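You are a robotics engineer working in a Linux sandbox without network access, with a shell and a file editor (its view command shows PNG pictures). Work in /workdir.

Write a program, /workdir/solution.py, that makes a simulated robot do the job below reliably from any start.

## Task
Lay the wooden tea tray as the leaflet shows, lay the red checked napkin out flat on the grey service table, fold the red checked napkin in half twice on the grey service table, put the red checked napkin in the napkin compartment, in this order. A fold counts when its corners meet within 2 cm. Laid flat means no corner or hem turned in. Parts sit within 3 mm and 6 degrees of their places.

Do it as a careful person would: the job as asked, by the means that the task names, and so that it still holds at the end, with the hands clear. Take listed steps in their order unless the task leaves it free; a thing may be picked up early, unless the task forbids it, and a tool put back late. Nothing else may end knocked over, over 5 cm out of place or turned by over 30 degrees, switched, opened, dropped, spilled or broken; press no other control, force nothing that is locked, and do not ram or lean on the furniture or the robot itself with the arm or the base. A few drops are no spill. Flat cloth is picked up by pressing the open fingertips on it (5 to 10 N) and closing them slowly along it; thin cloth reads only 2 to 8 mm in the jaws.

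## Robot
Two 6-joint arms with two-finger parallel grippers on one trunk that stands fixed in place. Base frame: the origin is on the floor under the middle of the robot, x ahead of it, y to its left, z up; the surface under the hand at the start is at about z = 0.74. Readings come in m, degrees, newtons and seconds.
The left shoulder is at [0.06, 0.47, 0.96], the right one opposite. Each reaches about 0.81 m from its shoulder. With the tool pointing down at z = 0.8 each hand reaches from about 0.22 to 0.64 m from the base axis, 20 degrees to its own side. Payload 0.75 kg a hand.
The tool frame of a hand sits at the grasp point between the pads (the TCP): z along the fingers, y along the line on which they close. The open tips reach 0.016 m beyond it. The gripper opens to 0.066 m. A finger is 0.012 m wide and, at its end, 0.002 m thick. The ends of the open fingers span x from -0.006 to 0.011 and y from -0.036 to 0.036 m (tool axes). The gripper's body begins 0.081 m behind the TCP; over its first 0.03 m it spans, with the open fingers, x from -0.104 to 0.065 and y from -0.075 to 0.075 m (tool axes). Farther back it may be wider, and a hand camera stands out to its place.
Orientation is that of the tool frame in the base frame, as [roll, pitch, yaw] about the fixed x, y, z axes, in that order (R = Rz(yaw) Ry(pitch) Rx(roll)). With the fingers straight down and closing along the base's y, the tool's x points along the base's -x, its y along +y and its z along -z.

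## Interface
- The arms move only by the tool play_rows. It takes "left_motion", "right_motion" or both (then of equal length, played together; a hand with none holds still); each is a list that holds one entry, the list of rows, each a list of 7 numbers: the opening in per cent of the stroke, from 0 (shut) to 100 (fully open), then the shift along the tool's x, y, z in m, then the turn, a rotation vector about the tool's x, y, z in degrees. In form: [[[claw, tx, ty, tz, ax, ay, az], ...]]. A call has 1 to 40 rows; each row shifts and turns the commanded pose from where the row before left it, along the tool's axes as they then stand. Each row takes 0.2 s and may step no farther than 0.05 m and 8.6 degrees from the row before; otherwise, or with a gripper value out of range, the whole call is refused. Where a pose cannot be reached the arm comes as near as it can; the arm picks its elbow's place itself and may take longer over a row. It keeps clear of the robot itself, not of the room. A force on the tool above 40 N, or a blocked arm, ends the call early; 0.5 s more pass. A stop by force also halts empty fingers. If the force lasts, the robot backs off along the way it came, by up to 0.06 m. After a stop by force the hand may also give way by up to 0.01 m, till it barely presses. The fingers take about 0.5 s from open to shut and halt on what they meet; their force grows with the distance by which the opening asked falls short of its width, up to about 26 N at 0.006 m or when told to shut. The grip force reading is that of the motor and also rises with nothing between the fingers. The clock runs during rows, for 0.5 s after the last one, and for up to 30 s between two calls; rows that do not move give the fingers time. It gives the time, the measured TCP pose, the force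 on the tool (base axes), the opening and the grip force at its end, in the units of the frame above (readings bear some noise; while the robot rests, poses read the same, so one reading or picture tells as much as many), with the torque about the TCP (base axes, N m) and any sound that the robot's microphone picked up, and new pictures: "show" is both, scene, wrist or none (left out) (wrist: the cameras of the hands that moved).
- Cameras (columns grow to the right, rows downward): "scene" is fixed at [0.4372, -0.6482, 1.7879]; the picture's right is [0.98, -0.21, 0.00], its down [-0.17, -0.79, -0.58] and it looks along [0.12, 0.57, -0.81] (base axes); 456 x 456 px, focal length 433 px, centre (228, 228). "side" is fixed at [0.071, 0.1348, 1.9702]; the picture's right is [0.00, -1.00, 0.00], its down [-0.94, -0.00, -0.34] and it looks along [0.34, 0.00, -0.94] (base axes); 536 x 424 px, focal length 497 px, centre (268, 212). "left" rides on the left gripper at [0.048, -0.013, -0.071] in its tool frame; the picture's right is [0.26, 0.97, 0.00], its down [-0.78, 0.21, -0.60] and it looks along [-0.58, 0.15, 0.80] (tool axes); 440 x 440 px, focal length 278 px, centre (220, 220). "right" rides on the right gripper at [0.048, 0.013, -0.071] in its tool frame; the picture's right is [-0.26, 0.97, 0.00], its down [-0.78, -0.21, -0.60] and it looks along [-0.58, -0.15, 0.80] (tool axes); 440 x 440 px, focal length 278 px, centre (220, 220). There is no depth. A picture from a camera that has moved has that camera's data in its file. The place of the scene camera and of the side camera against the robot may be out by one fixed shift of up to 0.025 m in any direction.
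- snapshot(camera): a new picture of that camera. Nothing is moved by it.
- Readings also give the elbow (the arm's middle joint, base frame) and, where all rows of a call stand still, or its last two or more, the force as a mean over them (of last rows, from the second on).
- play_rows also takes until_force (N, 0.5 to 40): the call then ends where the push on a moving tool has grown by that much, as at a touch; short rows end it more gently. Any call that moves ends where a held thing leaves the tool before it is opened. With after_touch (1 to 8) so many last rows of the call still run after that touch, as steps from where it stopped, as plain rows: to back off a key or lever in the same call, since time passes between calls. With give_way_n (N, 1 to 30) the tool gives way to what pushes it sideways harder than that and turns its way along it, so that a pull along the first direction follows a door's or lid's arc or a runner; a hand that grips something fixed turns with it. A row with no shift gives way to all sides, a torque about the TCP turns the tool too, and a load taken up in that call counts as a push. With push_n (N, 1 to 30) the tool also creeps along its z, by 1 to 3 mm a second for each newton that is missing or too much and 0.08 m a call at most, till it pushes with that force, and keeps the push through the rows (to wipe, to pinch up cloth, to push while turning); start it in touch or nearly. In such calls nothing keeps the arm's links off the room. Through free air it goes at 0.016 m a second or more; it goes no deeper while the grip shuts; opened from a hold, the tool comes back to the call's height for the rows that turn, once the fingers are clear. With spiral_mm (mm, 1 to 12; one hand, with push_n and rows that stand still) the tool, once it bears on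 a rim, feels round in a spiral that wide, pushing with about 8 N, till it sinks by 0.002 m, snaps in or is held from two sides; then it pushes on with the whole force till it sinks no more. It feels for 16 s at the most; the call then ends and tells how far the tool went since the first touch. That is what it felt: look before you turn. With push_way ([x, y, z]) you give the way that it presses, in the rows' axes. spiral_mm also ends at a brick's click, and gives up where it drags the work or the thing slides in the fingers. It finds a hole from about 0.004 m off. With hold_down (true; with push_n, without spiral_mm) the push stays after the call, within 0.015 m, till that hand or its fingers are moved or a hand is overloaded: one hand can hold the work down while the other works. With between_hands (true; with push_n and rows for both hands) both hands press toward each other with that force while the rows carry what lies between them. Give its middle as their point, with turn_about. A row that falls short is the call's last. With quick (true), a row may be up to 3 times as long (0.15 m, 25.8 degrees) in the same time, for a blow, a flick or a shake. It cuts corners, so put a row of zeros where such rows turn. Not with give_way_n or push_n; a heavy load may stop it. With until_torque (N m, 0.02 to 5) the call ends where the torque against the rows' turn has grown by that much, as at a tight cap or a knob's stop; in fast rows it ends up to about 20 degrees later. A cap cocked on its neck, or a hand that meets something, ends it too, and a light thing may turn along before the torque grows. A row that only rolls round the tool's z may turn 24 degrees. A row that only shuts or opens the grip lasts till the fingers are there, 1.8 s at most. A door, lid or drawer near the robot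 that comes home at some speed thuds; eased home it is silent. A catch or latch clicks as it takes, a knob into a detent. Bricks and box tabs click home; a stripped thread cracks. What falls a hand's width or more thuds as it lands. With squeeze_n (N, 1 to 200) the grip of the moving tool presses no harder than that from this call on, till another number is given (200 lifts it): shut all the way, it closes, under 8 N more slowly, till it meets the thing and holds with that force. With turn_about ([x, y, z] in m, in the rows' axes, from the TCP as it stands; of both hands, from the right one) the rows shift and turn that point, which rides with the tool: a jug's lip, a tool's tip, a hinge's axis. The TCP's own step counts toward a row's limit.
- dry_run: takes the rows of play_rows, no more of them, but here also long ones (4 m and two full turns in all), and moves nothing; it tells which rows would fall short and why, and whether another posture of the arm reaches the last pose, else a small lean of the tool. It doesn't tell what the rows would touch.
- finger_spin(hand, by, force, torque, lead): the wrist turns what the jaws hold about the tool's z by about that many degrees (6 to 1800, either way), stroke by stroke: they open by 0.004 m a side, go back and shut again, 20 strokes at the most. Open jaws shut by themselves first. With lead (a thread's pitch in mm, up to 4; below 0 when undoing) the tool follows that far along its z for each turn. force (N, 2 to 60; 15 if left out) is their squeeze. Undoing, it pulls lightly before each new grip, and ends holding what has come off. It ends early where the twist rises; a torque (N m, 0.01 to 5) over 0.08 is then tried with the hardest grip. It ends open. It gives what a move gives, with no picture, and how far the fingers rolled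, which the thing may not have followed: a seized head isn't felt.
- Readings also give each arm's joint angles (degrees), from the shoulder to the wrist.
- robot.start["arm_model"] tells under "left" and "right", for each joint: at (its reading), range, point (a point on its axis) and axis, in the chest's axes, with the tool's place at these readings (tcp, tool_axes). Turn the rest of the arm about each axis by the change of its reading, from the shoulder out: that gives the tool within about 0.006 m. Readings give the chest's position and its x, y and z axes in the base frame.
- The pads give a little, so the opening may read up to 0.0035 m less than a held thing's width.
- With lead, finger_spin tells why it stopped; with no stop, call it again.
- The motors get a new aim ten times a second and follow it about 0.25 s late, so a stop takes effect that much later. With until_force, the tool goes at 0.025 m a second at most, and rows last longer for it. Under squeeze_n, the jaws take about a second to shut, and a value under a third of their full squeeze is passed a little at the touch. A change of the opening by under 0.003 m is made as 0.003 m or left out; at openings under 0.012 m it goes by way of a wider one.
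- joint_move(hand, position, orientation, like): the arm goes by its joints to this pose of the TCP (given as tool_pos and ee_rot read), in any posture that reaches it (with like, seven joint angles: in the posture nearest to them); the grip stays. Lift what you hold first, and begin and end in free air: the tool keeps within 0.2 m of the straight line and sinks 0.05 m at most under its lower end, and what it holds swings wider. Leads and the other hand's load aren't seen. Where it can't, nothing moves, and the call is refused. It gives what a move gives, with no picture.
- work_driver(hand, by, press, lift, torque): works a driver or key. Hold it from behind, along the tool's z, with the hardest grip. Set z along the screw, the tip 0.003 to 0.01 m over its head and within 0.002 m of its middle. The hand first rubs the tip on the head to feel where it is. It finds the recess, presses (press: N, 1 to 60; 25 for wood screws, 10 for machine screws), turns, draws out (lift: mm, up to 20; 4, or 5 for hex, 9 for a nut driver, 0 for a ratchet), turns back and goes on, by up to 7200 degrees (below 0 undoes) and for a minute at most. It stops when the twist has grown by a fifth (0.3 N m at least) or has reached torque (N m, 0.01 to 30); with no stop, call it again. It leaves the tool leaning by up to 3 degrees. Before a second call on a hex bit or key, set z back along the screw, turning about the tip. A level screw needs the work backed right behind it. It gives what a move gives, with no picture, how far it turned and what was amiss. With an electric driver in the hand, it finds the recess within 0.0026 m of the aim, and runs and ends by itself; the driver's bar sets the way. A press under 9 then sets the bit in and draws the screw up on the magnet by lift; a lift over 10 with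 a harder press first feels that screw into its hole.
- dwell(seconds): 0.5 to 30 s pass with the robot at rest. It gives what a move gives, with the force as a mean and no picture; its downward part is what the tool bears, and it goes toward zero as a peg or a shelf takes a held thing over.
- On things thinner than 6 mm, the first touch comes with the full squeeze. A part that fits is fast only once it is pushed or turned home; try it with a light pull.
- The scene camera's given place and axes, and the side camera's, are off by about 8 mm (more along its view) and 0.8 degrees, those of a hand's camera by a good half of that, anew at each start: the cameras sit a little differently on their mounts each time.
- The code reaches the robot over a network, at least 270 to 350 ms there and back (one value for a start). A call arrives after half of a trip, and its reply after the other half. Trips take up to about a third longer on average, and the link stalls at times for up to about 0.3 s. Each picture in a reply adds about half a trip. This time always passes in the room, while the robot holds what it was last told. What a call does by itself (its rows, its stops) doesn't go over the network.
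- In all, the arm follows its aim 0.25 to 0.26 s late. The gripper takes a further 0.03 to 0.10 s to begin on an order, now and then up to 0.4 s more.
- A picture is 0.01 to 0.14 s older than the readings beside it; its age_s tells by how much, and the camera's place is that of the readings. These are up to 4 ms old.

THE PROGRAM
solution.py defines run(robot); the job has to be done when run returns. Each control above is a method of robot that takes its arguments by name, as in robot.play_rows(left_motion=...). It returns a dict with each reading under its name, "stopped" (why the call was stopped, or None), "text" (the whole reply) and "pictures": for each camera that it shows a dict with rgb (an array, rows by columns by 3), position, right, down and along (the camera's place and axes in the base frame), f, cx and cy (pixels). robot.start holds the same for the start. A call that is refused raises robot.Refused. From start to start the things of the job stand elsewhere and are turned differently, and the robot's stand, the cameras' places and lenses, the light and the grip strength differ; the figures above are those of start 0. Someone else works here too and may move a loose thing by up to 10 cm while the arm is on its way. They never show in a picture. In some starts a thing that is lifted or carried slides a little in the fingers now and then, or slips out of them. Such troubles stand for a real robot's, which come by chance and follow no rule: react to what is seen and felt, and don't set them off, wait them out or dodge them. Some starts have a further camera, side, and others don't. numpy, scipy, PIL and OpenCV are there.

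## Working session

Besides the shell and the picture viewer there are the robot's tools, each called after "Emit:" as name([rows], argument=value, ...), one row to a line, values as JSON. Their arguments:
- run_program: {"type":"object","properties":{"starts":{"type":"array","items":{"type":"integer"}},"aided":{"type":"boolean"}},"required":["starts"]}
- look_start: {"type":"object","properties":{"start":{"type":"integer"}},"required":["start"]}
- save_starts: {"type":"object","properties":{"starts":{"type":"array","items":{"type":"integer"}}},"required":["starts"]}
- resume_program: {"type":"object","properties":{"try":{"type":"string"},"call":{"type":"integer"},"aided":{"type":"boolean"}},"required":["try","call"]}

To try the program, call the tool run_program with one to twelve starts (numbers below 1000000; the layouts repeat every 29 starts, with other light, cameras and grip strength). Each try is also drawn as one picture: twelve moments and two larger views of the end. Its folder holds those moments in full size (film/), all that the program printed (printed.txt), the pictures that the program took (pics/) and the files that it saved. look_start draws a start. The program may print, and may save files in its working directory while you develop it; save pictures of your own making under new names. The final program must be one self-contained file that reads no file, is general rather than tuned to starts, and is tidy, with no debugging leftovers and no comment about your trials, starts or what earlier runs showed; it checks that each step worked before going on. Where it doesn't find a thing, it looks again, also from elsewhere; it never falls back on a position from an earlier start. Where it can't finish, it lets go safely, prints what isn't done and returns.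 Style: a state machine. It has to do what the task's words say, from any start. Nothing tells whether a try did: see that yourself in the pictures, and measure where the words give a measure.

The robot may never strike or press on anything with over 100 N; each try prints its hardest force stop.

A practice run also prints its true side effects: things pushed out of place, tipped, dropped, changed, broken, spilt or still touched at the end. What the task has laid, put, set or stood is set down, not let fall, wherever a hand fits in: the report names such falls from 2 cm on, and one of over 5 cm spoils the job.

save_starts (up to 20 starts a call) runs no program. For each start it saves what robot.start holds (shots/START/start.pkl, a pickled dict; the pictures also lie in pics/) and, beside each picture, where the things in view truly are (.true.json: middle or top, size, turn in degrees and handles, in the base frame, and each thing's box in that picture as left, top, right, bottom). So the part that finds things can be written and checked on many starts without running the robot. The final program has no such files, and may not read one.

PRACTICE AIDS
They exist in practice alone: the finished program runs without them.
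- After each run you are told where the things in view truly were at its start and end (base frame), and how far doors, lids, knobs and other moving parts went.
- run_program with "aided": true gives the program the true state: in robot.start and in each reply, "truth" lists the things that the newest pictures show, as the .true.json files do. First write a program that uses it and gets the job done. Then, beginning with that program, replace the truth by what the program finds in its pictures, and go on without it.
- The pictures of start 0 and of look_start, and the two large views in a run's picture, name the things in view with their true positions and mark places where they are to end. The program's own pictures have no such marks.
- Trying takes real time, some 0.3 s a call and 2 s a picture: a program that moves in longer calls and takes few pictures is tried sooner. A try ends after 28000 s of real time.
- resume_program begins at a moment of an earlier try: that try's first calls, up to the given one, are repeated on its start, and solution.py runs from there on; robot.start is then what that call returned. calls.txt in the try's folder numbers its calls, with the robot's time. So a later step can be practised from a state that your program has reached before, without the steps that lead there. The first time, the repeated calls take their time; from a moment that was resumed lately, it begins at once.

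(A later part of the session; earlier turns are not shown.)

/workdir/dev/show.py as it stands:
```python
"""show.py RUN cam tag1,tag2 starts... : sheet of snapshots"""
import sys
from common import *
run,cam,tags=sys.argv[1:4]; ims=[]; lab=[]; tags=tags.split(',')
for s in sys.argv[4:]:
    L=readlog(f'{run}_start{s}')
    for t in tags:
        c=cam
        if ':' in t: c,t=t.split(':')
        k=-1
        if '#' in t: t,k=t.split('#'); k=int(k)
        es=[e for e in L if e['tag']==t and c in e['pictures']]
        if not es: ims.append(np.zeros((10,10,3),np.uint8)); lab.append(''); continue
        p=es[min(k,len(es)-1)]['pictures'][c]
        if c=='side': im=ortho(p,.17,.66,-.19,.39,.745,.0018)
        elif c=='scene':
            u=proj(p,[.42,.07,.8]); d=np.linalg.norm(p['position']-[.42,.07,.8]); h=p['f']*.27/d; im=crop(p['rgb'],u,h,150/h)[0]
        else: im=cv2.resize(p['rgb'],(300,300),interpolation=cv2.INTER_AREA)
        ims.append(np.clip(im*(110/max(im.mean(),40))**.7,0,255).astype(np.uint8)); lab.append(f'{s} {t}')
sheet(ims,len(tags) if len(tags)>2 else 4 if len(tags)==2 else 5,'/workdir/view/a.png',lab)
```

```bash
cd /workdir/runs; for s in 019_*; do echo == $s; grep -v "^tray\|^start\|  end\|  M w\|^pinch\|^F1 done\|^F2 done\|^R F1" $s/out.txt | cut -c1-120 | sed 's/ \+/ /g; s/c3 \[[^]]*\]//; s/top [0-9.]*//; s/clr [0-9]*//' | tr '\n' ';' ; echo; done
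```

```text
== 019_start17
(0.048, 0.002, 10, 0.048, 'b');F1 [-11. 3. 0.] [-1. 4. 1.] c2 [ 0.305 -0.035 0.741]; scoop left  land 0.8 z 0.6 roll 1.3 pin [] slid 0.7 w 6.4 ; scoop right  land -3.1 z -0.5 roll 1.7 pin [29, 38] slid -2.0 w 0.0 ; lifted w 0.0 [ 34. -29. -24.] [ 13. -37. -24.] left end [-10. 3.] False; scoop right  land -0.8 z -0.2 roll 1.7 pin [43, 50] slid -32.0 w 52.9 stopped in row 2 (right hand): the force; lifted w 0.0017 [-20. -3. -0.] [-36. -28. -35.] left end [-23. -14.] False; scoop right  land -1.9 z -0.1 roll 1.7 pin [45, 46] slid -4.9 w 2.5 ; lifted w 0.0017 [-19. -8. 0.] [-33. -12. 17.] left end [-22. -15.] True;C up  -24,-14,0 51,-224,128 33,-220,145 | max 266  hand [ 70. -218. 131.] w 22 17;C low  -24,-13,0 9,-56,3 -8,-58,23 | max 63  hand [ 28. -56. 10.] w 22 17;C open  -23,-14,0 4,-60,21 1,-38,27 | max 64  hand [ 29. -48. 15.] w 202 199;C comb  -24,-13,0 -7,-2,19 -21,-12,3 | max 28  hand [28. 13. 17.] w 202 199;C F2 done  -24,-13,0 -7,-2,19 -26,-12,4 | max 29 ; scoop right  land -2.6 z 1.1 roll 3.4 pin [] slid -18.6 w 1.1 ; K shut -23,-15 -8,-3 -25,-13 w 11 ; K lift -24,-14 -9,-2 -26,-12 w 6 ; K drag -24,-14 -9,-2 -26,-12 w 6 ; K low -24,-14 -9,-2 -26,-12 w 6 ; K done -24,-14 -9,-2 -26,-12 w 661 ;done;
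== 019_start21
(0.048, 0.003, 8, 0.025, 'c');F1 [-12. 4. 0.] [-5. 3. 0.] c2 [ 0.302 -0.031 0.741]; scoop left  land -1.0 z 0.9 roll 2.5 pin [] slid 0.5 w 2.7 ; scoop right  land -1.3 z -0.6 roll 2.7 pin [43, 45] slid -0.2 w 2.2 ; lifted w 0.0022 [17. -2. 12.] [-0. 1. 4.] left end [-13. 0.] True;C up  -12,1,0 49,-236,141 31,-233,135 | max 282  hand [ 30. -233. 132.] w 19 22;C low  -12,1,0 27,-55,24 12,-45,16 | max 72  hand [ 13. -47. 11.] w 19 22;C open  -12,1,0 2,17,11 -5,-21,14 | max 39  hand [ 16. -40. 15.] w 200 200;C comb  -12,1,0 1,16,11 1,10,1 | max 23  hand [16. 18. 18.] w 200 200;C F2 done  -12,1,0 1,16,11 1,10,1 | max 23 ; scoop right  land 0.1 z -0.7 roll 2.8 pin [] slid 0.4 w 5.1 ; K shut -13,1 -1,15 -5,0 w 51 ; K lift -12,2 1,15 -5,-1 w 22 ; K drag -12,1 1,13 -6,-2 w 22 ; K low -11,1 1,4 -11,-11 w 24 ; K done -11,0 1,3 -10,-12 w 659 ;done;
== 019_start25
(0.048, 0.003, 8, 0.048, 'd');F1 [-20. 17. 17.] [-2. 3. 1.] c2 [ 0.298 -0.023 0.741]; scoop left  land -1.0 z 2.0 roll 1.6 pin [] slid 1.2 w 3.3 ; scoop right  land 0.2 z 3.6 roll 3.0 pin [40, 43] slid 0.8 w 0.0 ; lifted w 0.0 [ 14. -37. -19.] [ 5. -31. -19.] left end [-20. 12.] False; scoop right  land -0.9 z 3.4 roll 3.1 pin [48, 45] slid 1.6 w 2.4 ; lifted w 0.0024 [-15. 3. 4.] [-19. 4. 4.] left end [-20. 11.] True;C up  -11,3,0 24,-221,129 20,-220,129 | max 261  hand [ 39. -223. 130.] w 30 24; NOPAIR 94 0 {'left': [array([0.42 , 0.115, 0.75 ]), array([0.425, 0.175, 0.754]), array([0.425, 0.18 , 0.79 ])], 'righ;C low  -11,4,0 9,-42,10 6,-41,11 | max 51  hand [ 21. -48. 12.] w 30 24;C open  -11,4,0 9,-54,20 -3,-51,11 | max 65  hand [ 20. -43. 13.] w 201 204;C comb  -11,4,1 -9,20,17 -17,-22,13 | max 43  hand [23. 14. 21.] w 201 204;C F2 done  -11,4,1 -10,19,17 -15,2,17 | max 27 ; scoop right  land -1.3 z 2.5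 roll 3.4 pin [] slid -9.7 w 2.7 ; K shut -10,5 -10,20 -15,2 w 27 ; K lift -10,5 -9,20 -15,2 w 27 ; K drag -7,9 -1,20 -18,7 w 27 ; K low -9,6 -15,14 -21,-4 w 27 ; K done -9,6 -15,14 -21,-4 w 654 ;done;
== 019_start37
(0.042, 0.002, 10, 0.025, 'b');F1 [-11. 4. 0.] [-1. 3. 1.] c2 [ 0.294 -0.028 0.741]; scoop left  land -2.2 z 2.8 roll 2.3 pin [] slid 5.6 w 8.6 ; scoop right  land -0.1 z 3.5 roll 2.1 pin [40, 41] slid 0.4 w 2.9 ; lifted w 0.0026 [ 2. -1. 12.] [-12. -1. 7.] left end [-17. -3.] True;C up  -18,-4,0 48,-219,147 35,-219,141 | max 269  hand [ 47. -218. 134.] w 70 26;C low  -17,-1,0 16,-50,20 2,-47,14 | max 62  hand [ 15. -43. 11.] w 70 26;C open  -17,-2,0 19,-50,28 8,-49,14 | max 66  hand [ 14. -39. 12.] w 202 195;C comb  -17,4,1 18,-20,29 3,-23,14 | max 51  hand [ 3. -20. 16.] w 202 198;C F2 done  -17,3,0 5,14,5 -4,3,5 | max 25 ; scoop right  land 1.1 z 4.6 roll 3.7 pin [] slid -8.0 w 2.2 ; K shut -16,2 7,10 -1,0 w 22 ; K lift -16,4 8,10 -1,1 w 22 ; K drag 3,6 3,14 -3,20 w 22 ; K low -2,11 6,12 8,3 w 22 ; K done -3,11 6,12 8,3 w 659 ;done;
== 019_start38
(0.042, 0.002, 10, 0.042, 'a');F1 [-12. 3. 0.] [-2. 3. 1.] c2 [ 0.294 -0.029 0.741]; scoop left  land -3.0 z 0.5 roll 1.6 pin [] slid -1.6 w 2.5 ; scoop right  land 1.3 z 3.8 roll 1.9 pin [36, 38] slid 1.9 w 8.5 ; lifted w 0.002 [ 2. 1. 22.] [-14. -1. 10.] left end [-16. -1.] True;C up  -17,-2,0 16,-227,157 0,-227,144 | max 276  hand [ 14. -225. 134.] w 23 20;C low  -16,-2,0 19,-56,30 4,-50,18 | max 71  hand [ 18. -43. 10.] w 23 20;C open  -16,-2,0 9,-52,39 -1,-43,14 | max 68  hand [ 19. -33. 13.] w 203 200;C comb  -16,-2,0 7,25,0 15,8,5 | max 35  hand [23. 17. 18.] w 203 200;C F2 done  -16,-2,0 7,25,0 15,8,5 | max 35 ; scoop right  land -0.3 z 4.1 roll 5.5 pin [] slid -0.8 w 4.9 ; K shut -17,-3 4,26 12,6 w 49 ;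 K lift -16,-2 6,26 12,1 w 16 ; K drag -16,-1 8,26 12,-2 w 16 ; K low -16,1 6,28 14,-6 w 16 ; K done -16,0 6,27 14,-6 w 660 ;done;
== 019_start44
(0.042, 0.003, 8, 0.025, 'd');F1 [-6. 6. 0.] [-5. 6. 0.] c2 [ 0.305 -0.032 0.741]; scoop left  land 0.3 z 2.5 roll 2.5 pin [] slid 1.7 w 4.6 ; scoop right  land 0.7 z 4.4 roll 3.0 pin [40, 43] slid 1.3 w 2.2 ; lifted w 0.0022 [-10. 2. 23.] [-16. 1. -6.] left end [-8. 2.] False; scoop right  land 1.5 z 4.5 roll 3.0 pin [46, 41] slid 1.0 w 2.5 ; lifted w 0.0025 [-2. -0. 38.] [-20. -1. 0.] left end [-9. 0.] False; scoop right  land 0.3 z 4.2 roll 3.0 pin [50, 36] slid 1.9 w 2.5 ; lifted w 0.0025 [-15. 0. 43.] [-36. -11. 0.] left end [-22. -13.] False;done;
== 019_start46
(0.042, 0.003, 8, 0.042, 'c');F1 [-10. -7. 0.] [23. -8. 0.] c2 [ 0.295 -0.029 0.741]; scoop left  land 1.1 z 2.9 roll 1.7 pin [] slid 0.5 w 3.4 ; scoop right  land 0.2 z 0.1 roll 3.1 pin [36, 37] slid -0.2 w 0.0 ; lifted w 0.0 [ 19. -35. -22.] [-15. -29. -22.] left end [-8. -7.] False; scoop right  land -1.6 z 0.1 roll 3.3 pin [43, 38] slid -0.1 w 2.3 ; lifted w 0.0023 [-14. -2. 3.] [-31. -4. 24.] left end [-8. -7.] False; scoop right  land -2.4 z 0.0 roll 3.3 pin [35, 45] slid -2.1 w 2.1 ; lifted w 0.0021 [-19. -2. 2.] [-28. -2. 24.] left end [-8. -7.] True;C up  -9,-6,0 40,-225,132 27,-229,150 | max 275  hand [ 58. -222. 133.] w 28 21; NOPAIR 89 0 {'left': [array([0.418, 0.12 , 0.75 ]), array([0.417, 0.174, 0.754]), array([0.417, 0.179, 0.79 ])], 'righ;C low  -8,-6,1 12,-42,9 -3,-39,15 | max 45  hand [ 30. -44. 11.] w 29 22;C open  -9,-6,1 5,-47,16 -2,-30,12 | max 50  hand [ 29. -36. 14.] w 198 202;C comb  -9,-7,0 11,-11,39 -6,-25,8 | max 44  hand [35. 16. 18.] w 199 202;C F2 done  -8,-6,1 -21,22,13 -7,-24,2 | max 49 ; scoop right  land 0.3 z -0.0 roll 2.8 pin []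 slid -0.5 w 2.6 ; K shut -9,-7 -18,22 -8,-25 w 26 ; K lift -9,-7 -16,22 -8,-25 w 25 ; K drag -9,-6 -14,23 -9,-24 w 25 ; K low -11,-14 -10,14 -8,-33 w 25 ; K done -11,-14 -9,14 -8,-32 w 659 ;done;
== 019_start50
(0.053, 0.002, 10, 0.025, 'b');F1 [-6. 6. 0.] [-13. 5. 0.] c2 [ 0.313 -0.036 0.741]; scoop left  land -1.7 z 2.4 roll 2.2 pin [] slid 0.1 w 2.8 ; scoop right  land -0.6 z -1.3 roll 2.2 pin [50, 52] slid 2.0 w 4.0 ; lifted w 0.0036 [-5. 1. 5.] [-11. 1. 2.] left end [-10. 0.] True;C up  -10,0,0 48,-221,135 43,-221,131 | max 265  hand [ 52. -221. 130.] w 22 36;C low  -10,1,0 12,-49,16 7,-47,12 | max 57  hand [ 18. -51. 10.] w 22 36;C open  -10,1,0 24,-56,27 10,-51,15 | max 72  hand [ 18. -45. 13.] w 202 204;C comb  -10,1,0 -2,0,17 4,-7,17 | max 23  hand [17. 22. 17.] w 202 196;C F2 done  -10,1,0 -2,0,17 4,-7,17 | max 23 ; scoop right  land -0.0 z -0.6 roll 3.6 pin [] slid -11.7 w 3.6 ; K shut -11,1 -3,1 3,-6 w 36 ; K lift -11,1 -3,1 3,-6 w 32 ; K drag 2,3 -13,12 -15,13 w 32 ; K low -7,8 -13,14 -6,12 w 34 ; K done -7,8 -13,14 -6,12 w 656 ;done;
== 019_start54
(0.053, 0.002, 10, 0.035, 'c');F1 [-7. 4. 3.] [-1. 4. 1.] c2 [ 0.298 -0.027 0.741]; scoop left  land -1.5 z 2.9 roll 2.0 pin [] slid 2.6 w 3.6 ; scoop right  land 0.0 z 0.6 roll 1.7 pin [50, 53] slid 2.7 w 2.6 ; lifted w 0.0026 [9. 2. 4.] [ -4. -7. -14.] left end [-8. 3.] False; scoop right  land -1.0 z 0.6 roll 1.9 pin [43, 61] slid -0.5 w 4.2 ; lifted w 0.0029 [-18. 3. 19.] [-15. -10. -8.] left end [-12. 0.] False; scoop right  land -0.4 z 0.7 roll 1.8 pin [50, 51] slid -0.6 w 3.1 ; lifted w 0.0031 [-20. 3. 13.] [-34. -7. -2.] left end [-19. -7.] True;C up  -17,-10,0 49,-164,141 37,-172,124 | max 222  hand [ 71. -165. 130.] w 36 31;C low  -19,-6,0 -5,-67,20 -17,-64,8 | max 70  hand [ 17. -65. 12.] w 36 31;C open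  -19,-6,0 -8,-63,18 -21,-76,6 | max 79  hand [ 16. -62. 13.] w 198 200;C comb  -19,-6,0 -7,0,20 -18,-11,4 | max 24  hand [18. 5. 17.] w 198 200;C F2 done  -19,-6,0 -5,23,3 -21,-8,10 | max 36 ; NOLEAN; scoop right  land -0.1 z 1.6 roll 2.6 pin [] slid 0.9 w 8.3 ; K shut -18,-7 -5,24 -22,-9 w 83 ; K lift -18,-7 -5,23 -22,-11 w 81 ; K drag -20,-5 -25,19 -31,-19 w 81 ; K low -23,-13 -32,25 -35,-29 w 81 ; K done -23,-13 -32,25 -35,-28 w 660 ;done;
== 019_start69
(0.053, 0.003, 8, 0.035, 'd');F1 [-7. 5. 0.] [-1. 5. 1.] c2 [ 0.301 -0.03 0.741]; scoop left  land 0.7 z 4.0 roll 2.0 pin [] slid 1.0 w 3.0 ; scoop right  land -0.7 z 1.4 roll 2.5 pin [47, 51] slid 1.3 w 3.1 ; lifted w 0.0027 [-12. 2. 11.] [-9. 2. 9.] left end [-13. 0.] True;C up  -17,3,0 25,-227,138 27,-227,137 | max 271  hand [ 36. -227. 128.] w 27 27;C low  -17,7,0 5,-54,20 7,-53,18 | max 68  hand [ 14. -47. 11.] w 28 27;C open  -15,6,0 15,-53,27 0,-46,18 | max 71  hand [ 17. -42. 15.] w 198 197;C comb  -15,6,0 -7,7,10 -6,-27,9 | max 35  hand [19. 24. 21.] w 198 197;C F2 done  -15,6,0 -7,7,10 -6,-27,9 | max 35 ; scoop right  land -0.8 z 1.1 roll 3.7 pin [] slid -6.8 w 3.4 ; K shut -15,6 -5,6 -3,-29 w 34 ; K lift -14,6 -4,5 -4,-29 w 31 ; K drag -6,15 -1,3 -26,-17 w 31 ; K low -10,7 2,0 -7,-33 w 34 ; K done -10,7 2,0 -7,-32 w 660 ;done;
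== 019_start70
(0.053, 0.003, 8, 0.035, 'a');F1 [-7. 6. -1.] [-4. 4. 0.] c2 [ 0.297 -0.028 0.741]; scoop left  land -0.4 z 3.1 roll 1.9 pin [] slid 2.7 w 2.7 ; scoop right  land -0.1 z 1.7 roll 2.6 pin [50, 54] slid -0.5 w 1.6 ; lifted w 0.0019 [19. -0. 24.] [ 1. -39. -9.] left end [-12. 1.] False; scoop right  land -0.3 z 1.7 roll 2.5 pin [53, 52] slid 1.6 w 2.4 ; lifted w 0.0024 [-15. -1. 35.] [-14. 1. 14.] left end [-12. 1.] True;C up  -11,1,0 39,-221,159 42,-217,139 | max 278  hand [ 55. -216. 126.] w 27 24;C low  -12,3,0 -8,-73,32 1,-61,17 | max 83  hand [ 17. -55. 8.] w 27 24;C open  -13,3,0 -11,-53,41 4,-44,27 | max 69  hand [ 12. -43. 13.] w 197 203;C comb  -13,3,0 1,13,43 15,22,29 | max 46  hand [21. 19. 18.] w 197 203;C F2 done  -13,3,1 -23,63,6 -3,58,4 | max 67 ; scoop right  land -0.8 z 1.8 roll 5.2 pin [] slid -4.3 w 4.6 ; K shut -13,2 -25,59 -5,55 w 46 ; K lift -13,3 -24,60 -3,56 w 41 ; K drag -13,4 -15,62 4,56 w 41 ; K low -13,3 -12,60 5,54 w 41 ; K done -13,4 -12,60 5,54 w 659 ;done;
== 019_start9
(0.048, 0.002, 10, 0.025, 'a');F1 [-12. 4. 0.] [3. 3. 1.] c2 [ 0.298 -0.03 0.741]; scoop left  land 0.6 z 0.8 roll 2.3 pin [] slid -0.9 w 8.8 ; scoop right  land -1.1 z 3.4 roll 1.8 pin [45, 47] slid -1.0 w 4.4 ; lifted w 0.0036 [ 3. -0. 13.] [-15. -0. -4.] left end [-11. 2.] True;C up  -13,2,0 51,-224,145 33,-224,129 | max 276  hand [ 49. -225. 132.] w 84 36;C low  -13,4,0 20,-55,21 6,-45,3 | max 71  hand [ 21. -48. 11.] w 84 36;C open  -12,4,0 22,-52,35 6,-46,4 | max 74  hand [ 21. -39. 14.] w 204 196;C comb  -11,6,1 18,3,36 0,-1,7 | max 46  hand [14. 3. 17.] w 204 196;C F2 done  -11,7,2 4,40,6 -5,21,18 | max 41 ; scoop right  land 0.9 z 4.3 roll 5.3 pin [] slid 0.4 w 3.2 ; K shut -11,7 2,40 -6,21 w 32 ; K lift -11,6 3,39 -6,20 w 28 ; K drag -12,5 -1,37 -8,17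 w 28 ; K low -10,4 2,31 -6,19 w 28 ; K done -10,4 2,31 -6,20 w 656 ;done;
```

```bash
cd /workdir/dev; python3 show.py 019 scene "F1 done,up,flip#0,low,comb,F2 done" 17 21 37 54
```

```text
(no output)
```

View /workdir/view/a.png

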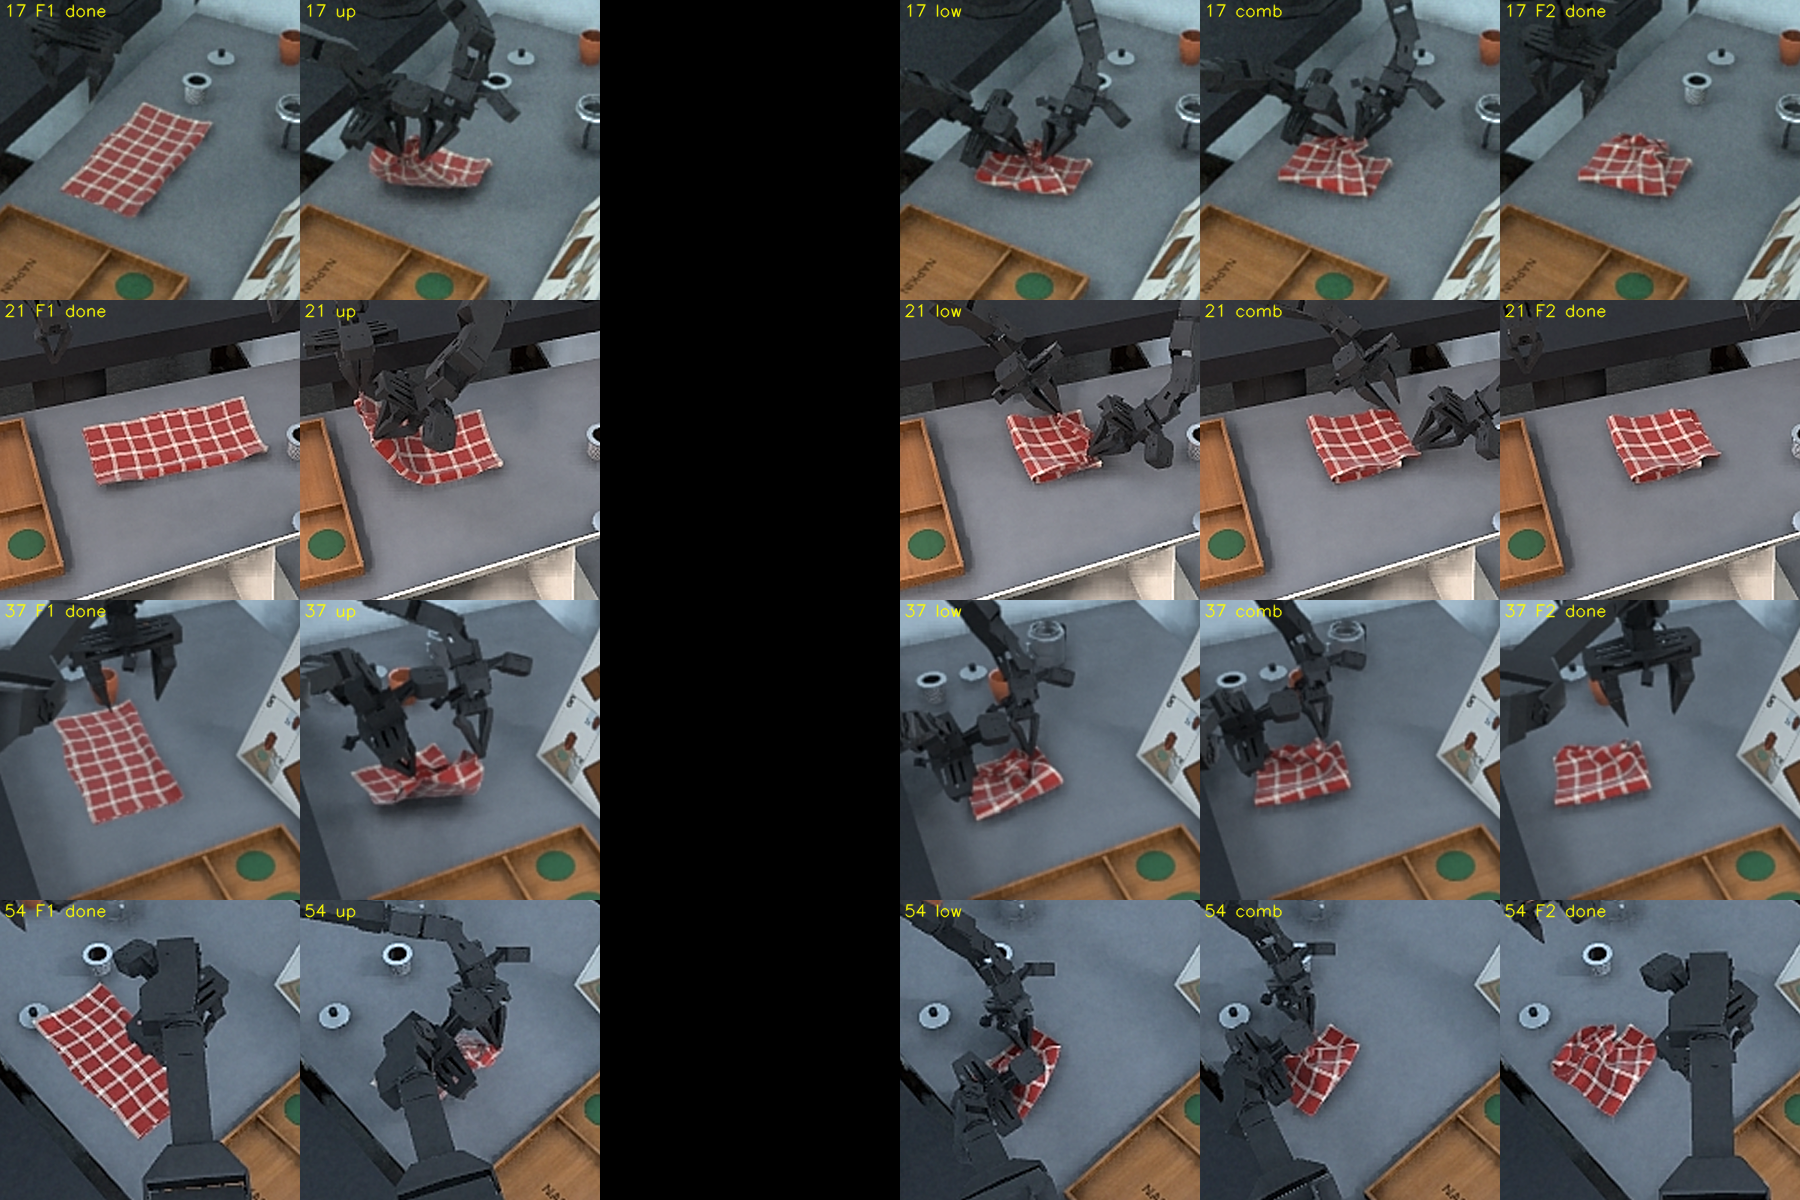

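```bash
cd /workdir/dev; wc -l src/*.py *.py; cat src/a_base.py src/d_arms.py
```

```text
    99 src/a_base.py
   145 src/b_edges.py
    46 src/c_fingers.py
   197 src/d_arms.py
   113 src/e_tray.py
    92 src/f_napkin.py
   126 src/g_folding.py
   137 src/h_parts.py
   134 src/i_handling.py
   254 src/j_tea.py
   140 src/y_job.py
    72 ba2.py
    22 ba_data.py
     8 build.py
    12 calls.py
    92 common.py
     2 ed.py
    20 err2.py
    15 err_model.py
    27 f2search.py
    67 fingers_ba.py
    28 fric.py
    32 harness.py
    12 hover.py
    25 jit.py
    16 kin0.py
     2 lib.py
    38 mock.py
    29 mock2.py
    15 partdata.py
    13 phases.py
    60 probe_base.py
    21 resid.py
    20 show.py
    14 shw.py
    28 slack.py
    19 slides.py
    21 t_bias.py
    22 t_cloth.py
    21 t_held.py
    23 t_heldpot.py
    20 t_near.py
    19 t_part2.py
    29 t_spot.py
    11 t_yaw.py
    14 trace.py
    38 tray_ba.py
    73 xf.py
    91 xg.py
    99 xp.py
   119 xq.py
   106 xt.py
    17 zoom.py
  2915 total
"""Lays the tea tray, folds the napkin twice and puts it in its compartment.

Lengths are in metres and angles in degrees, in the robot's base frame unless said otherwise.
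"""
from collections import Counter
from dataclasses import dataclass, field, replace
from itertools import product

import cv2
import numpy as np
from scipy import ndimage
from scipy.optimize import least_squares
from scipy.spatial.transform import Rotation

HANDS = ("left", "right")
OTHER = dict(zip(HANDS, reversed(HANDS)))
UP = np.array([0.0, 0.0, 1.0])
TABLE_Z = 0.74


class Trouble(Exception):
    """A step did not work out; the state machine decides what follows."""


# ---------------------------------------------------------------- geometry

def turn(vector):
    return Rotation.from_rotvec(vector, degrees=True).as_matrix()


def turn_vector(matrix):
    return Rotation.from_matrix(matrix).as_rotvec(degrees=True)


def spin(angle):
    return turn(angle * UP)


def norm(vector):
    return float(np.linalg.norm(vector))


def unit(vector):
    return vector / np.maximum(np.linalg.norm(vector, axis=-1, keepdims=True), 1e-12)


def wrap(angle, period=360.0):
    return (angle + period / 2) % period - period / 2


def bearing(vector):
    return float(np.degrees(np.arctan2(vector[1], vector[0])))


def heading(angle):
    a = np.radians(angle)
    return np.stack([np.cos(a), np.sin(a), 0 * a], -1)


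def at_height(point, z):
    return np.array([point[0], point[1], z])


def level(vector):
    return at_height(vector, 0.0)


def tilt_between(a, b):
    """The shortest turn that takes direction a to direction b, as a rotation vector."""
    axis = np.cross(a, b)
    return unit(axis) * np.degrees(np.arctan2(norm(axis), a @ b))


@dataclass
class Pose:
    p: np.ndarray
    R: np.ndarray = field(default_factory=lambda: np.eye(3))

    def __matmul__(self, other):
        return Pose(self.p + self.R @ other.p, self.R @ other.R)

    def __call__(self, points):
        return self.p + np.asarray(points) @ self.R.T

    def inverse(self):
        return Pose(-self.R.T @ self.p, self.R.T)

    def shifted(self, by):
        return Pose(self.p + by, self.R)

    def raised(self, by):
        return self.shifted(by * UP)

    def turned(self, R, about):
        return Pose(about + R @ (self.p - about), R @ self.R)


def upright(pose):
    return Pose(pose.p, spin(bearing(pose.R[:, 0])))


# ---------------------------------------------------------------- the arms

UPPER_ARM, FOREARM, HAND_LENGTH = 0.3059, 0.3, 0.2
SHOULDERS = {"left": np.array([0.06, 0.47, 0.96]), "right": np.array([0.06, -0.47, 0.96])}
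DOWN = np.diag([-1.0, 1.0, -1.0])
TRAVEL_HEIGHT = TABLE_Z + 0.135
PARKED = {"left": Pose(np.array([0.32, 0.42, 0.96]), DOWN), "right": Pose(np.array([0.30, -0.40, 0.96]), DOWN)}
ROW_LIMITS = (0.0495, 8.5)
TOOL_IN_WRIST = np.array([[0.0, 0.0, 1.0], [0.0, 1.0, 0.0], [-1.0, 0.0, 0.0]])


def joints_of(hand, pose):
    """Waist, upper arm elevation, elbow bend, forearm roll, wrist pitch and wrist roll for a tool pose."""
    wrist = pose.p - HAND_LENGTH * pose.R[:, 2] - SHOULDERS[hand]
    span = min(norm(wrist), UPPER_ARM + FOREARM - 1e-4)
    elevation = np.degrees(np.arcsin(unit(wrist)[2])
                           + np.arccos((UPPER_ARM ** 2 + span ** 2 - FOREARM ** 2) / (2 * UPPER_ARM * span)))
    bend = np.degrees(np.arccos((span ** 2 - UPPER_ARM ** 2 - FOREARM ** 2) / (2 * UPPER_ARM * FOREARM)))
    forearm = spin(bearing(wrist)) @ turn([0, bend - elevation, 0])
    wrist_angles = Rotation.from_matrix(forearm.T @ pose.R @ TOOL_IN_WRIST.T).as_euler("XYX", degrees=True)
    return np.r_[bearing(wrist), elevation, bend, wrist_angles]


def pose_of(hand, joints):
    waist, elevation, bend = joints[:3]
    upper = spin(waist) @ turn([0, -elevation, 0])
    forearm = upper @ turn([0, bend, 0])
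    R = forearm @ Rotation.from_euler("XYX", joints[3:], degrees=True).as_matrix() @ TOOL_IN_WRIST
    return Pose(SHOULDERS[hand] + UPPER_ARM * upper[:, 0] + FOREARM * forearm[:, 0] + HAND_LENGTH * R[:, 2], R)


def within_reach(hand, pose):
    """Whether the arm takes this pose with some room left in every joint."""
    waist, elevation, bend, roll, pitch, wrist_roll = joints_of(hand, pose)
    return (abs(waist) < 110 and 12 < elevation < 125 and 27 < bend < 150
            and abs(roll) < 100 and 18 < pitch < 119 and abs(wrist_roll) < 165)


def joint_lag(joints, direction):
    """How far the command has to lead the joints against sag and friction, by the way each last moved."""
    lever = np.cos(np.radians(joints[1]))
    friction = np.array([0.1, 0.39 + 0.55 * lever, 0.34, 0.15, 0.17, 0.1])
    return np.array([0, lever, 0, 0, 0, 0]) + friction * direction


def hand_axes(hand, point, lean=0.0, roll=0.0):
    """Fingers down, leaning away from the shoulder towards a point, rolled about their own axis."""
    return spin(bearing(point - SHOULDERS[hand])) @ turn([0, -lean, 0]) @ spin(roll) @ DOWN


def between(hand, start, end, share):
    """A pose on the straight way between two; wide turns go the way round that the wrist allows."""
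    point, change = start.p + share * (end.p - start.p), turn_vector(end.R @ start.R.T)
    first, last = joints_of(hand, start), joints_of(hand, end)
    if norm(change) > 60 or abs(last[5] - first[5]) > 120:
        return Pose(point, pose_of(hand, first + share * (last - first)).R)
    return Pose(point, turn(share * change) @ start.R)


def fine_enough(poses, step, angle):
    return all(norm(b.p - a.p) <= step and norm(turn_vector(b.R @ a.R.T)) <= angle for a, b in zip(poses, poses[1:]))


class Arm:
    """One arm: its latest readings, its calibration and the state of its joints' friction."""

    def __init__(self, hand, start):
        self.hand = hand
        self.offsets, self.shift = np.zeros(6), np.zeros(3)
        self.direction = np.zeros(6)
        self.claw = FULL_OPENING
        self.read(start)
        given = self.reading.inverse() @ View(start["pictures"][hand]).camera
        self.given_mount = self.mount = Pose(given.p, turn(turn_vector(given.R)))

    def read(self, reply):
        angles = Rotation.from_euler("xyz", reply[self.hand + "_ee_rot"], degrees=True)
        self.reading = Pose(np.array(reply[self.hand + "_tool_pos"], float), angles.as_matrix())
        self.opening = reply[self.hand + "_grip_width"]
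        self.squeeze = reply[self.hand + "_finger_force"]
        self.force = np.array(reply[self.hand + "_wrist_force"], float)

    def pose_at(self, joints):
        return pose_of(self.hand, joints + self.offsets).shifted(self.shift)

    @property
    def pose(self):
        return self.pose_at(joints_of(self.hand, self.reading))

    def view(self, picture):
        view = View(picture, self.pose @ self.mount)
        hide_fingers(view, self.pose, self.opening)
        return view

    def rows(self, poses, opening):
        """The rows that take the tool through these true poses, and the joints' direction after each."""
        joints, direction = joints_of(self.hand, self.reading), self.direction
        command = pose_of(self.hand, joints + joint_lag(joints, direction))
        rows, directions = [], []
        for pose in poses:
            wanted = joints_of(self.hand, pose.shifted(-self.shift)) - self.offsets
            direction, joints = np.clip(direction + (wanted - joints) / 0.06, -1, 1), wanted
            following = pose_of(self.hand, joints + joint_lag(joints, direction))
            step, command = command.inverse() @ following, following
            rows.append([100 * opening / FULL_OPENING, *step.p, *turn_vector(step.R)])
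            directions.append(direction)
        return np.round(rows, 6), directions


class Rig:
    """The two arms and the calls that move them. Poses are true poses of the tool, by hand."""

    def __init__(self, robot):
        self.robot = robot
        self.arms = {hand: Arm(hand, robot.start) for hand in HANDS}
        self.views = {}

    def __getitem__(self, hand):
        return self.arms[hand]

    def play(self, rows, show=False, **options):
        """Plays rows by hand; gives the reason if the call was stopped."""
        motions = {hand + "_motion": [np.asarray(rows[hand], float).tolist()] for hand in rows}
        reply = self.robot.play_rows(**motions, show="wrist" if show else "none", **options)
        for arm in self.arms.values():
            arm.read(reply)
        for hand in rows:
            self[hand].claw = rows[hand][-1][0] / 100 * FULL_OPENING
        self.views = {hand: self[hand].view(picture) for hand, picture in reply["pictures"].items()}
        return reply["stopped"]

    def plan_rows(self, paths, opening, step, rest, pace):
        poses = {hand: [self[hand].pose] for hand in paths}
        for leg in zip(*paths.values()):
            count = 1
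            while True:
                legs = {hand: [between(hand, poses[hand][-1], end, share) for share in np.linspace(0, 1, count + 1)]
                        for hand, end in zip(paths, leg)}
                if count > 120 or all(fine_enough(part, pace * step, pace * 7) for part in legs.values()):
                    break
                count += 1 + count // 4
            for hand in paths:
                poses[hand] += legs[hand][1:]
        return {hand: self[hand].rows(route[1:] + rest * route[-1:], self[hand].claw if opening is None else opening)
                for hand, route in poses.items()}

    def follow(self, paths, opening=None, step=0.03, rest=0, show=False, **options):
        """Takes the hands through their lists of poses in step with each other."""
        for pace in (1.0, 0.75, 0.5):
            plans = self.plan_rows(paths, opening, step, rest, pace)
            steps = np.concatenate([rows for rows, _ in plans.values()])[:, 1:].reshape(-1, 2, 3)
            if np.all(np.linalg.norm(steps, axis=2) < ROW_LIMITS):
                break
        total = len(steps) // len(paths)
        for part in np.array_split(np.arange(total), -(-total // 40)):
            stopped = self.play({hand: plans[hand][0][part] for hand in paths}, show and part[-1] == total - 1, **options)
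            for hand in paths:
                self[hand].direction = plans[hand][1][part[-1]]
            if stopped:
                return stopped
        return None

    def go(self, hand, *poses, **options):
        return self.follow({hand: poses}, **options)

    def travel(self, hand, pose, **options):
        """Goes to a pose by a way that is high enough to pass over all that stands on the table."""
        ends = (self[hand].pose, pose)
        if norm(level(pose.p - ends[0].p)) > 0.02 or norm(turn_vector(pose.R @ ends[0].R.T)) > 10:
            ends = [end.raised(max(TRAVEL_HEIGHT - end.p[2], 0.0)) for end in ends]
        stops = [stop for stop, same in zip(ends, (self[hand].pose, pose)) if stop.p[2] > same.p[2] + 0.002]
        stopped = self.go(hand, *stops, pose, step=0.04, **options)
        if stopped:
            raise Trouble(f"the {hand} hand was stopped on its way: {stopped}")

    def park(self, hand):
        if norm(self[hand].pose.p - PARKED[hand].p) > 0.03:
            self.travel(hand, PARKED[hand], opening=FULL_OPENING)

    def settle(self, goals, within=0.001, tries=5, **options):
        """Repeats a move until the readings agree with the goals."""
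        for _ in range(tries):
            away = {hand: [goal] for hand, goal in goals.items() if norm(self[hand].pose.p - goal.p) > within
                    or norm(turn_vector(self[hand].pose.R @ goal.R.T)) > 500 * within}
            if not away or self.follow(away, rest=1, **options):
                return

    def grip(self, hands, opening, rows=3, **options):
        """Opens or shuts the fingers evenly over so many rows, with the hands at rest."""
        ramps = {hand: np.linspace(self[hand].claw, opening, rows + 1)[1:] for hand in hands}
        return self.play({hand: [[100 * width / FULL_OPENING] + 6 * [0] for width in ramp]
                          for hand, ramp in ramps.items()}, **options)

    def look(self, hand):
        return self[hand].view(self.robot.snapshot(camera=hand)["pictures"][hand])
```

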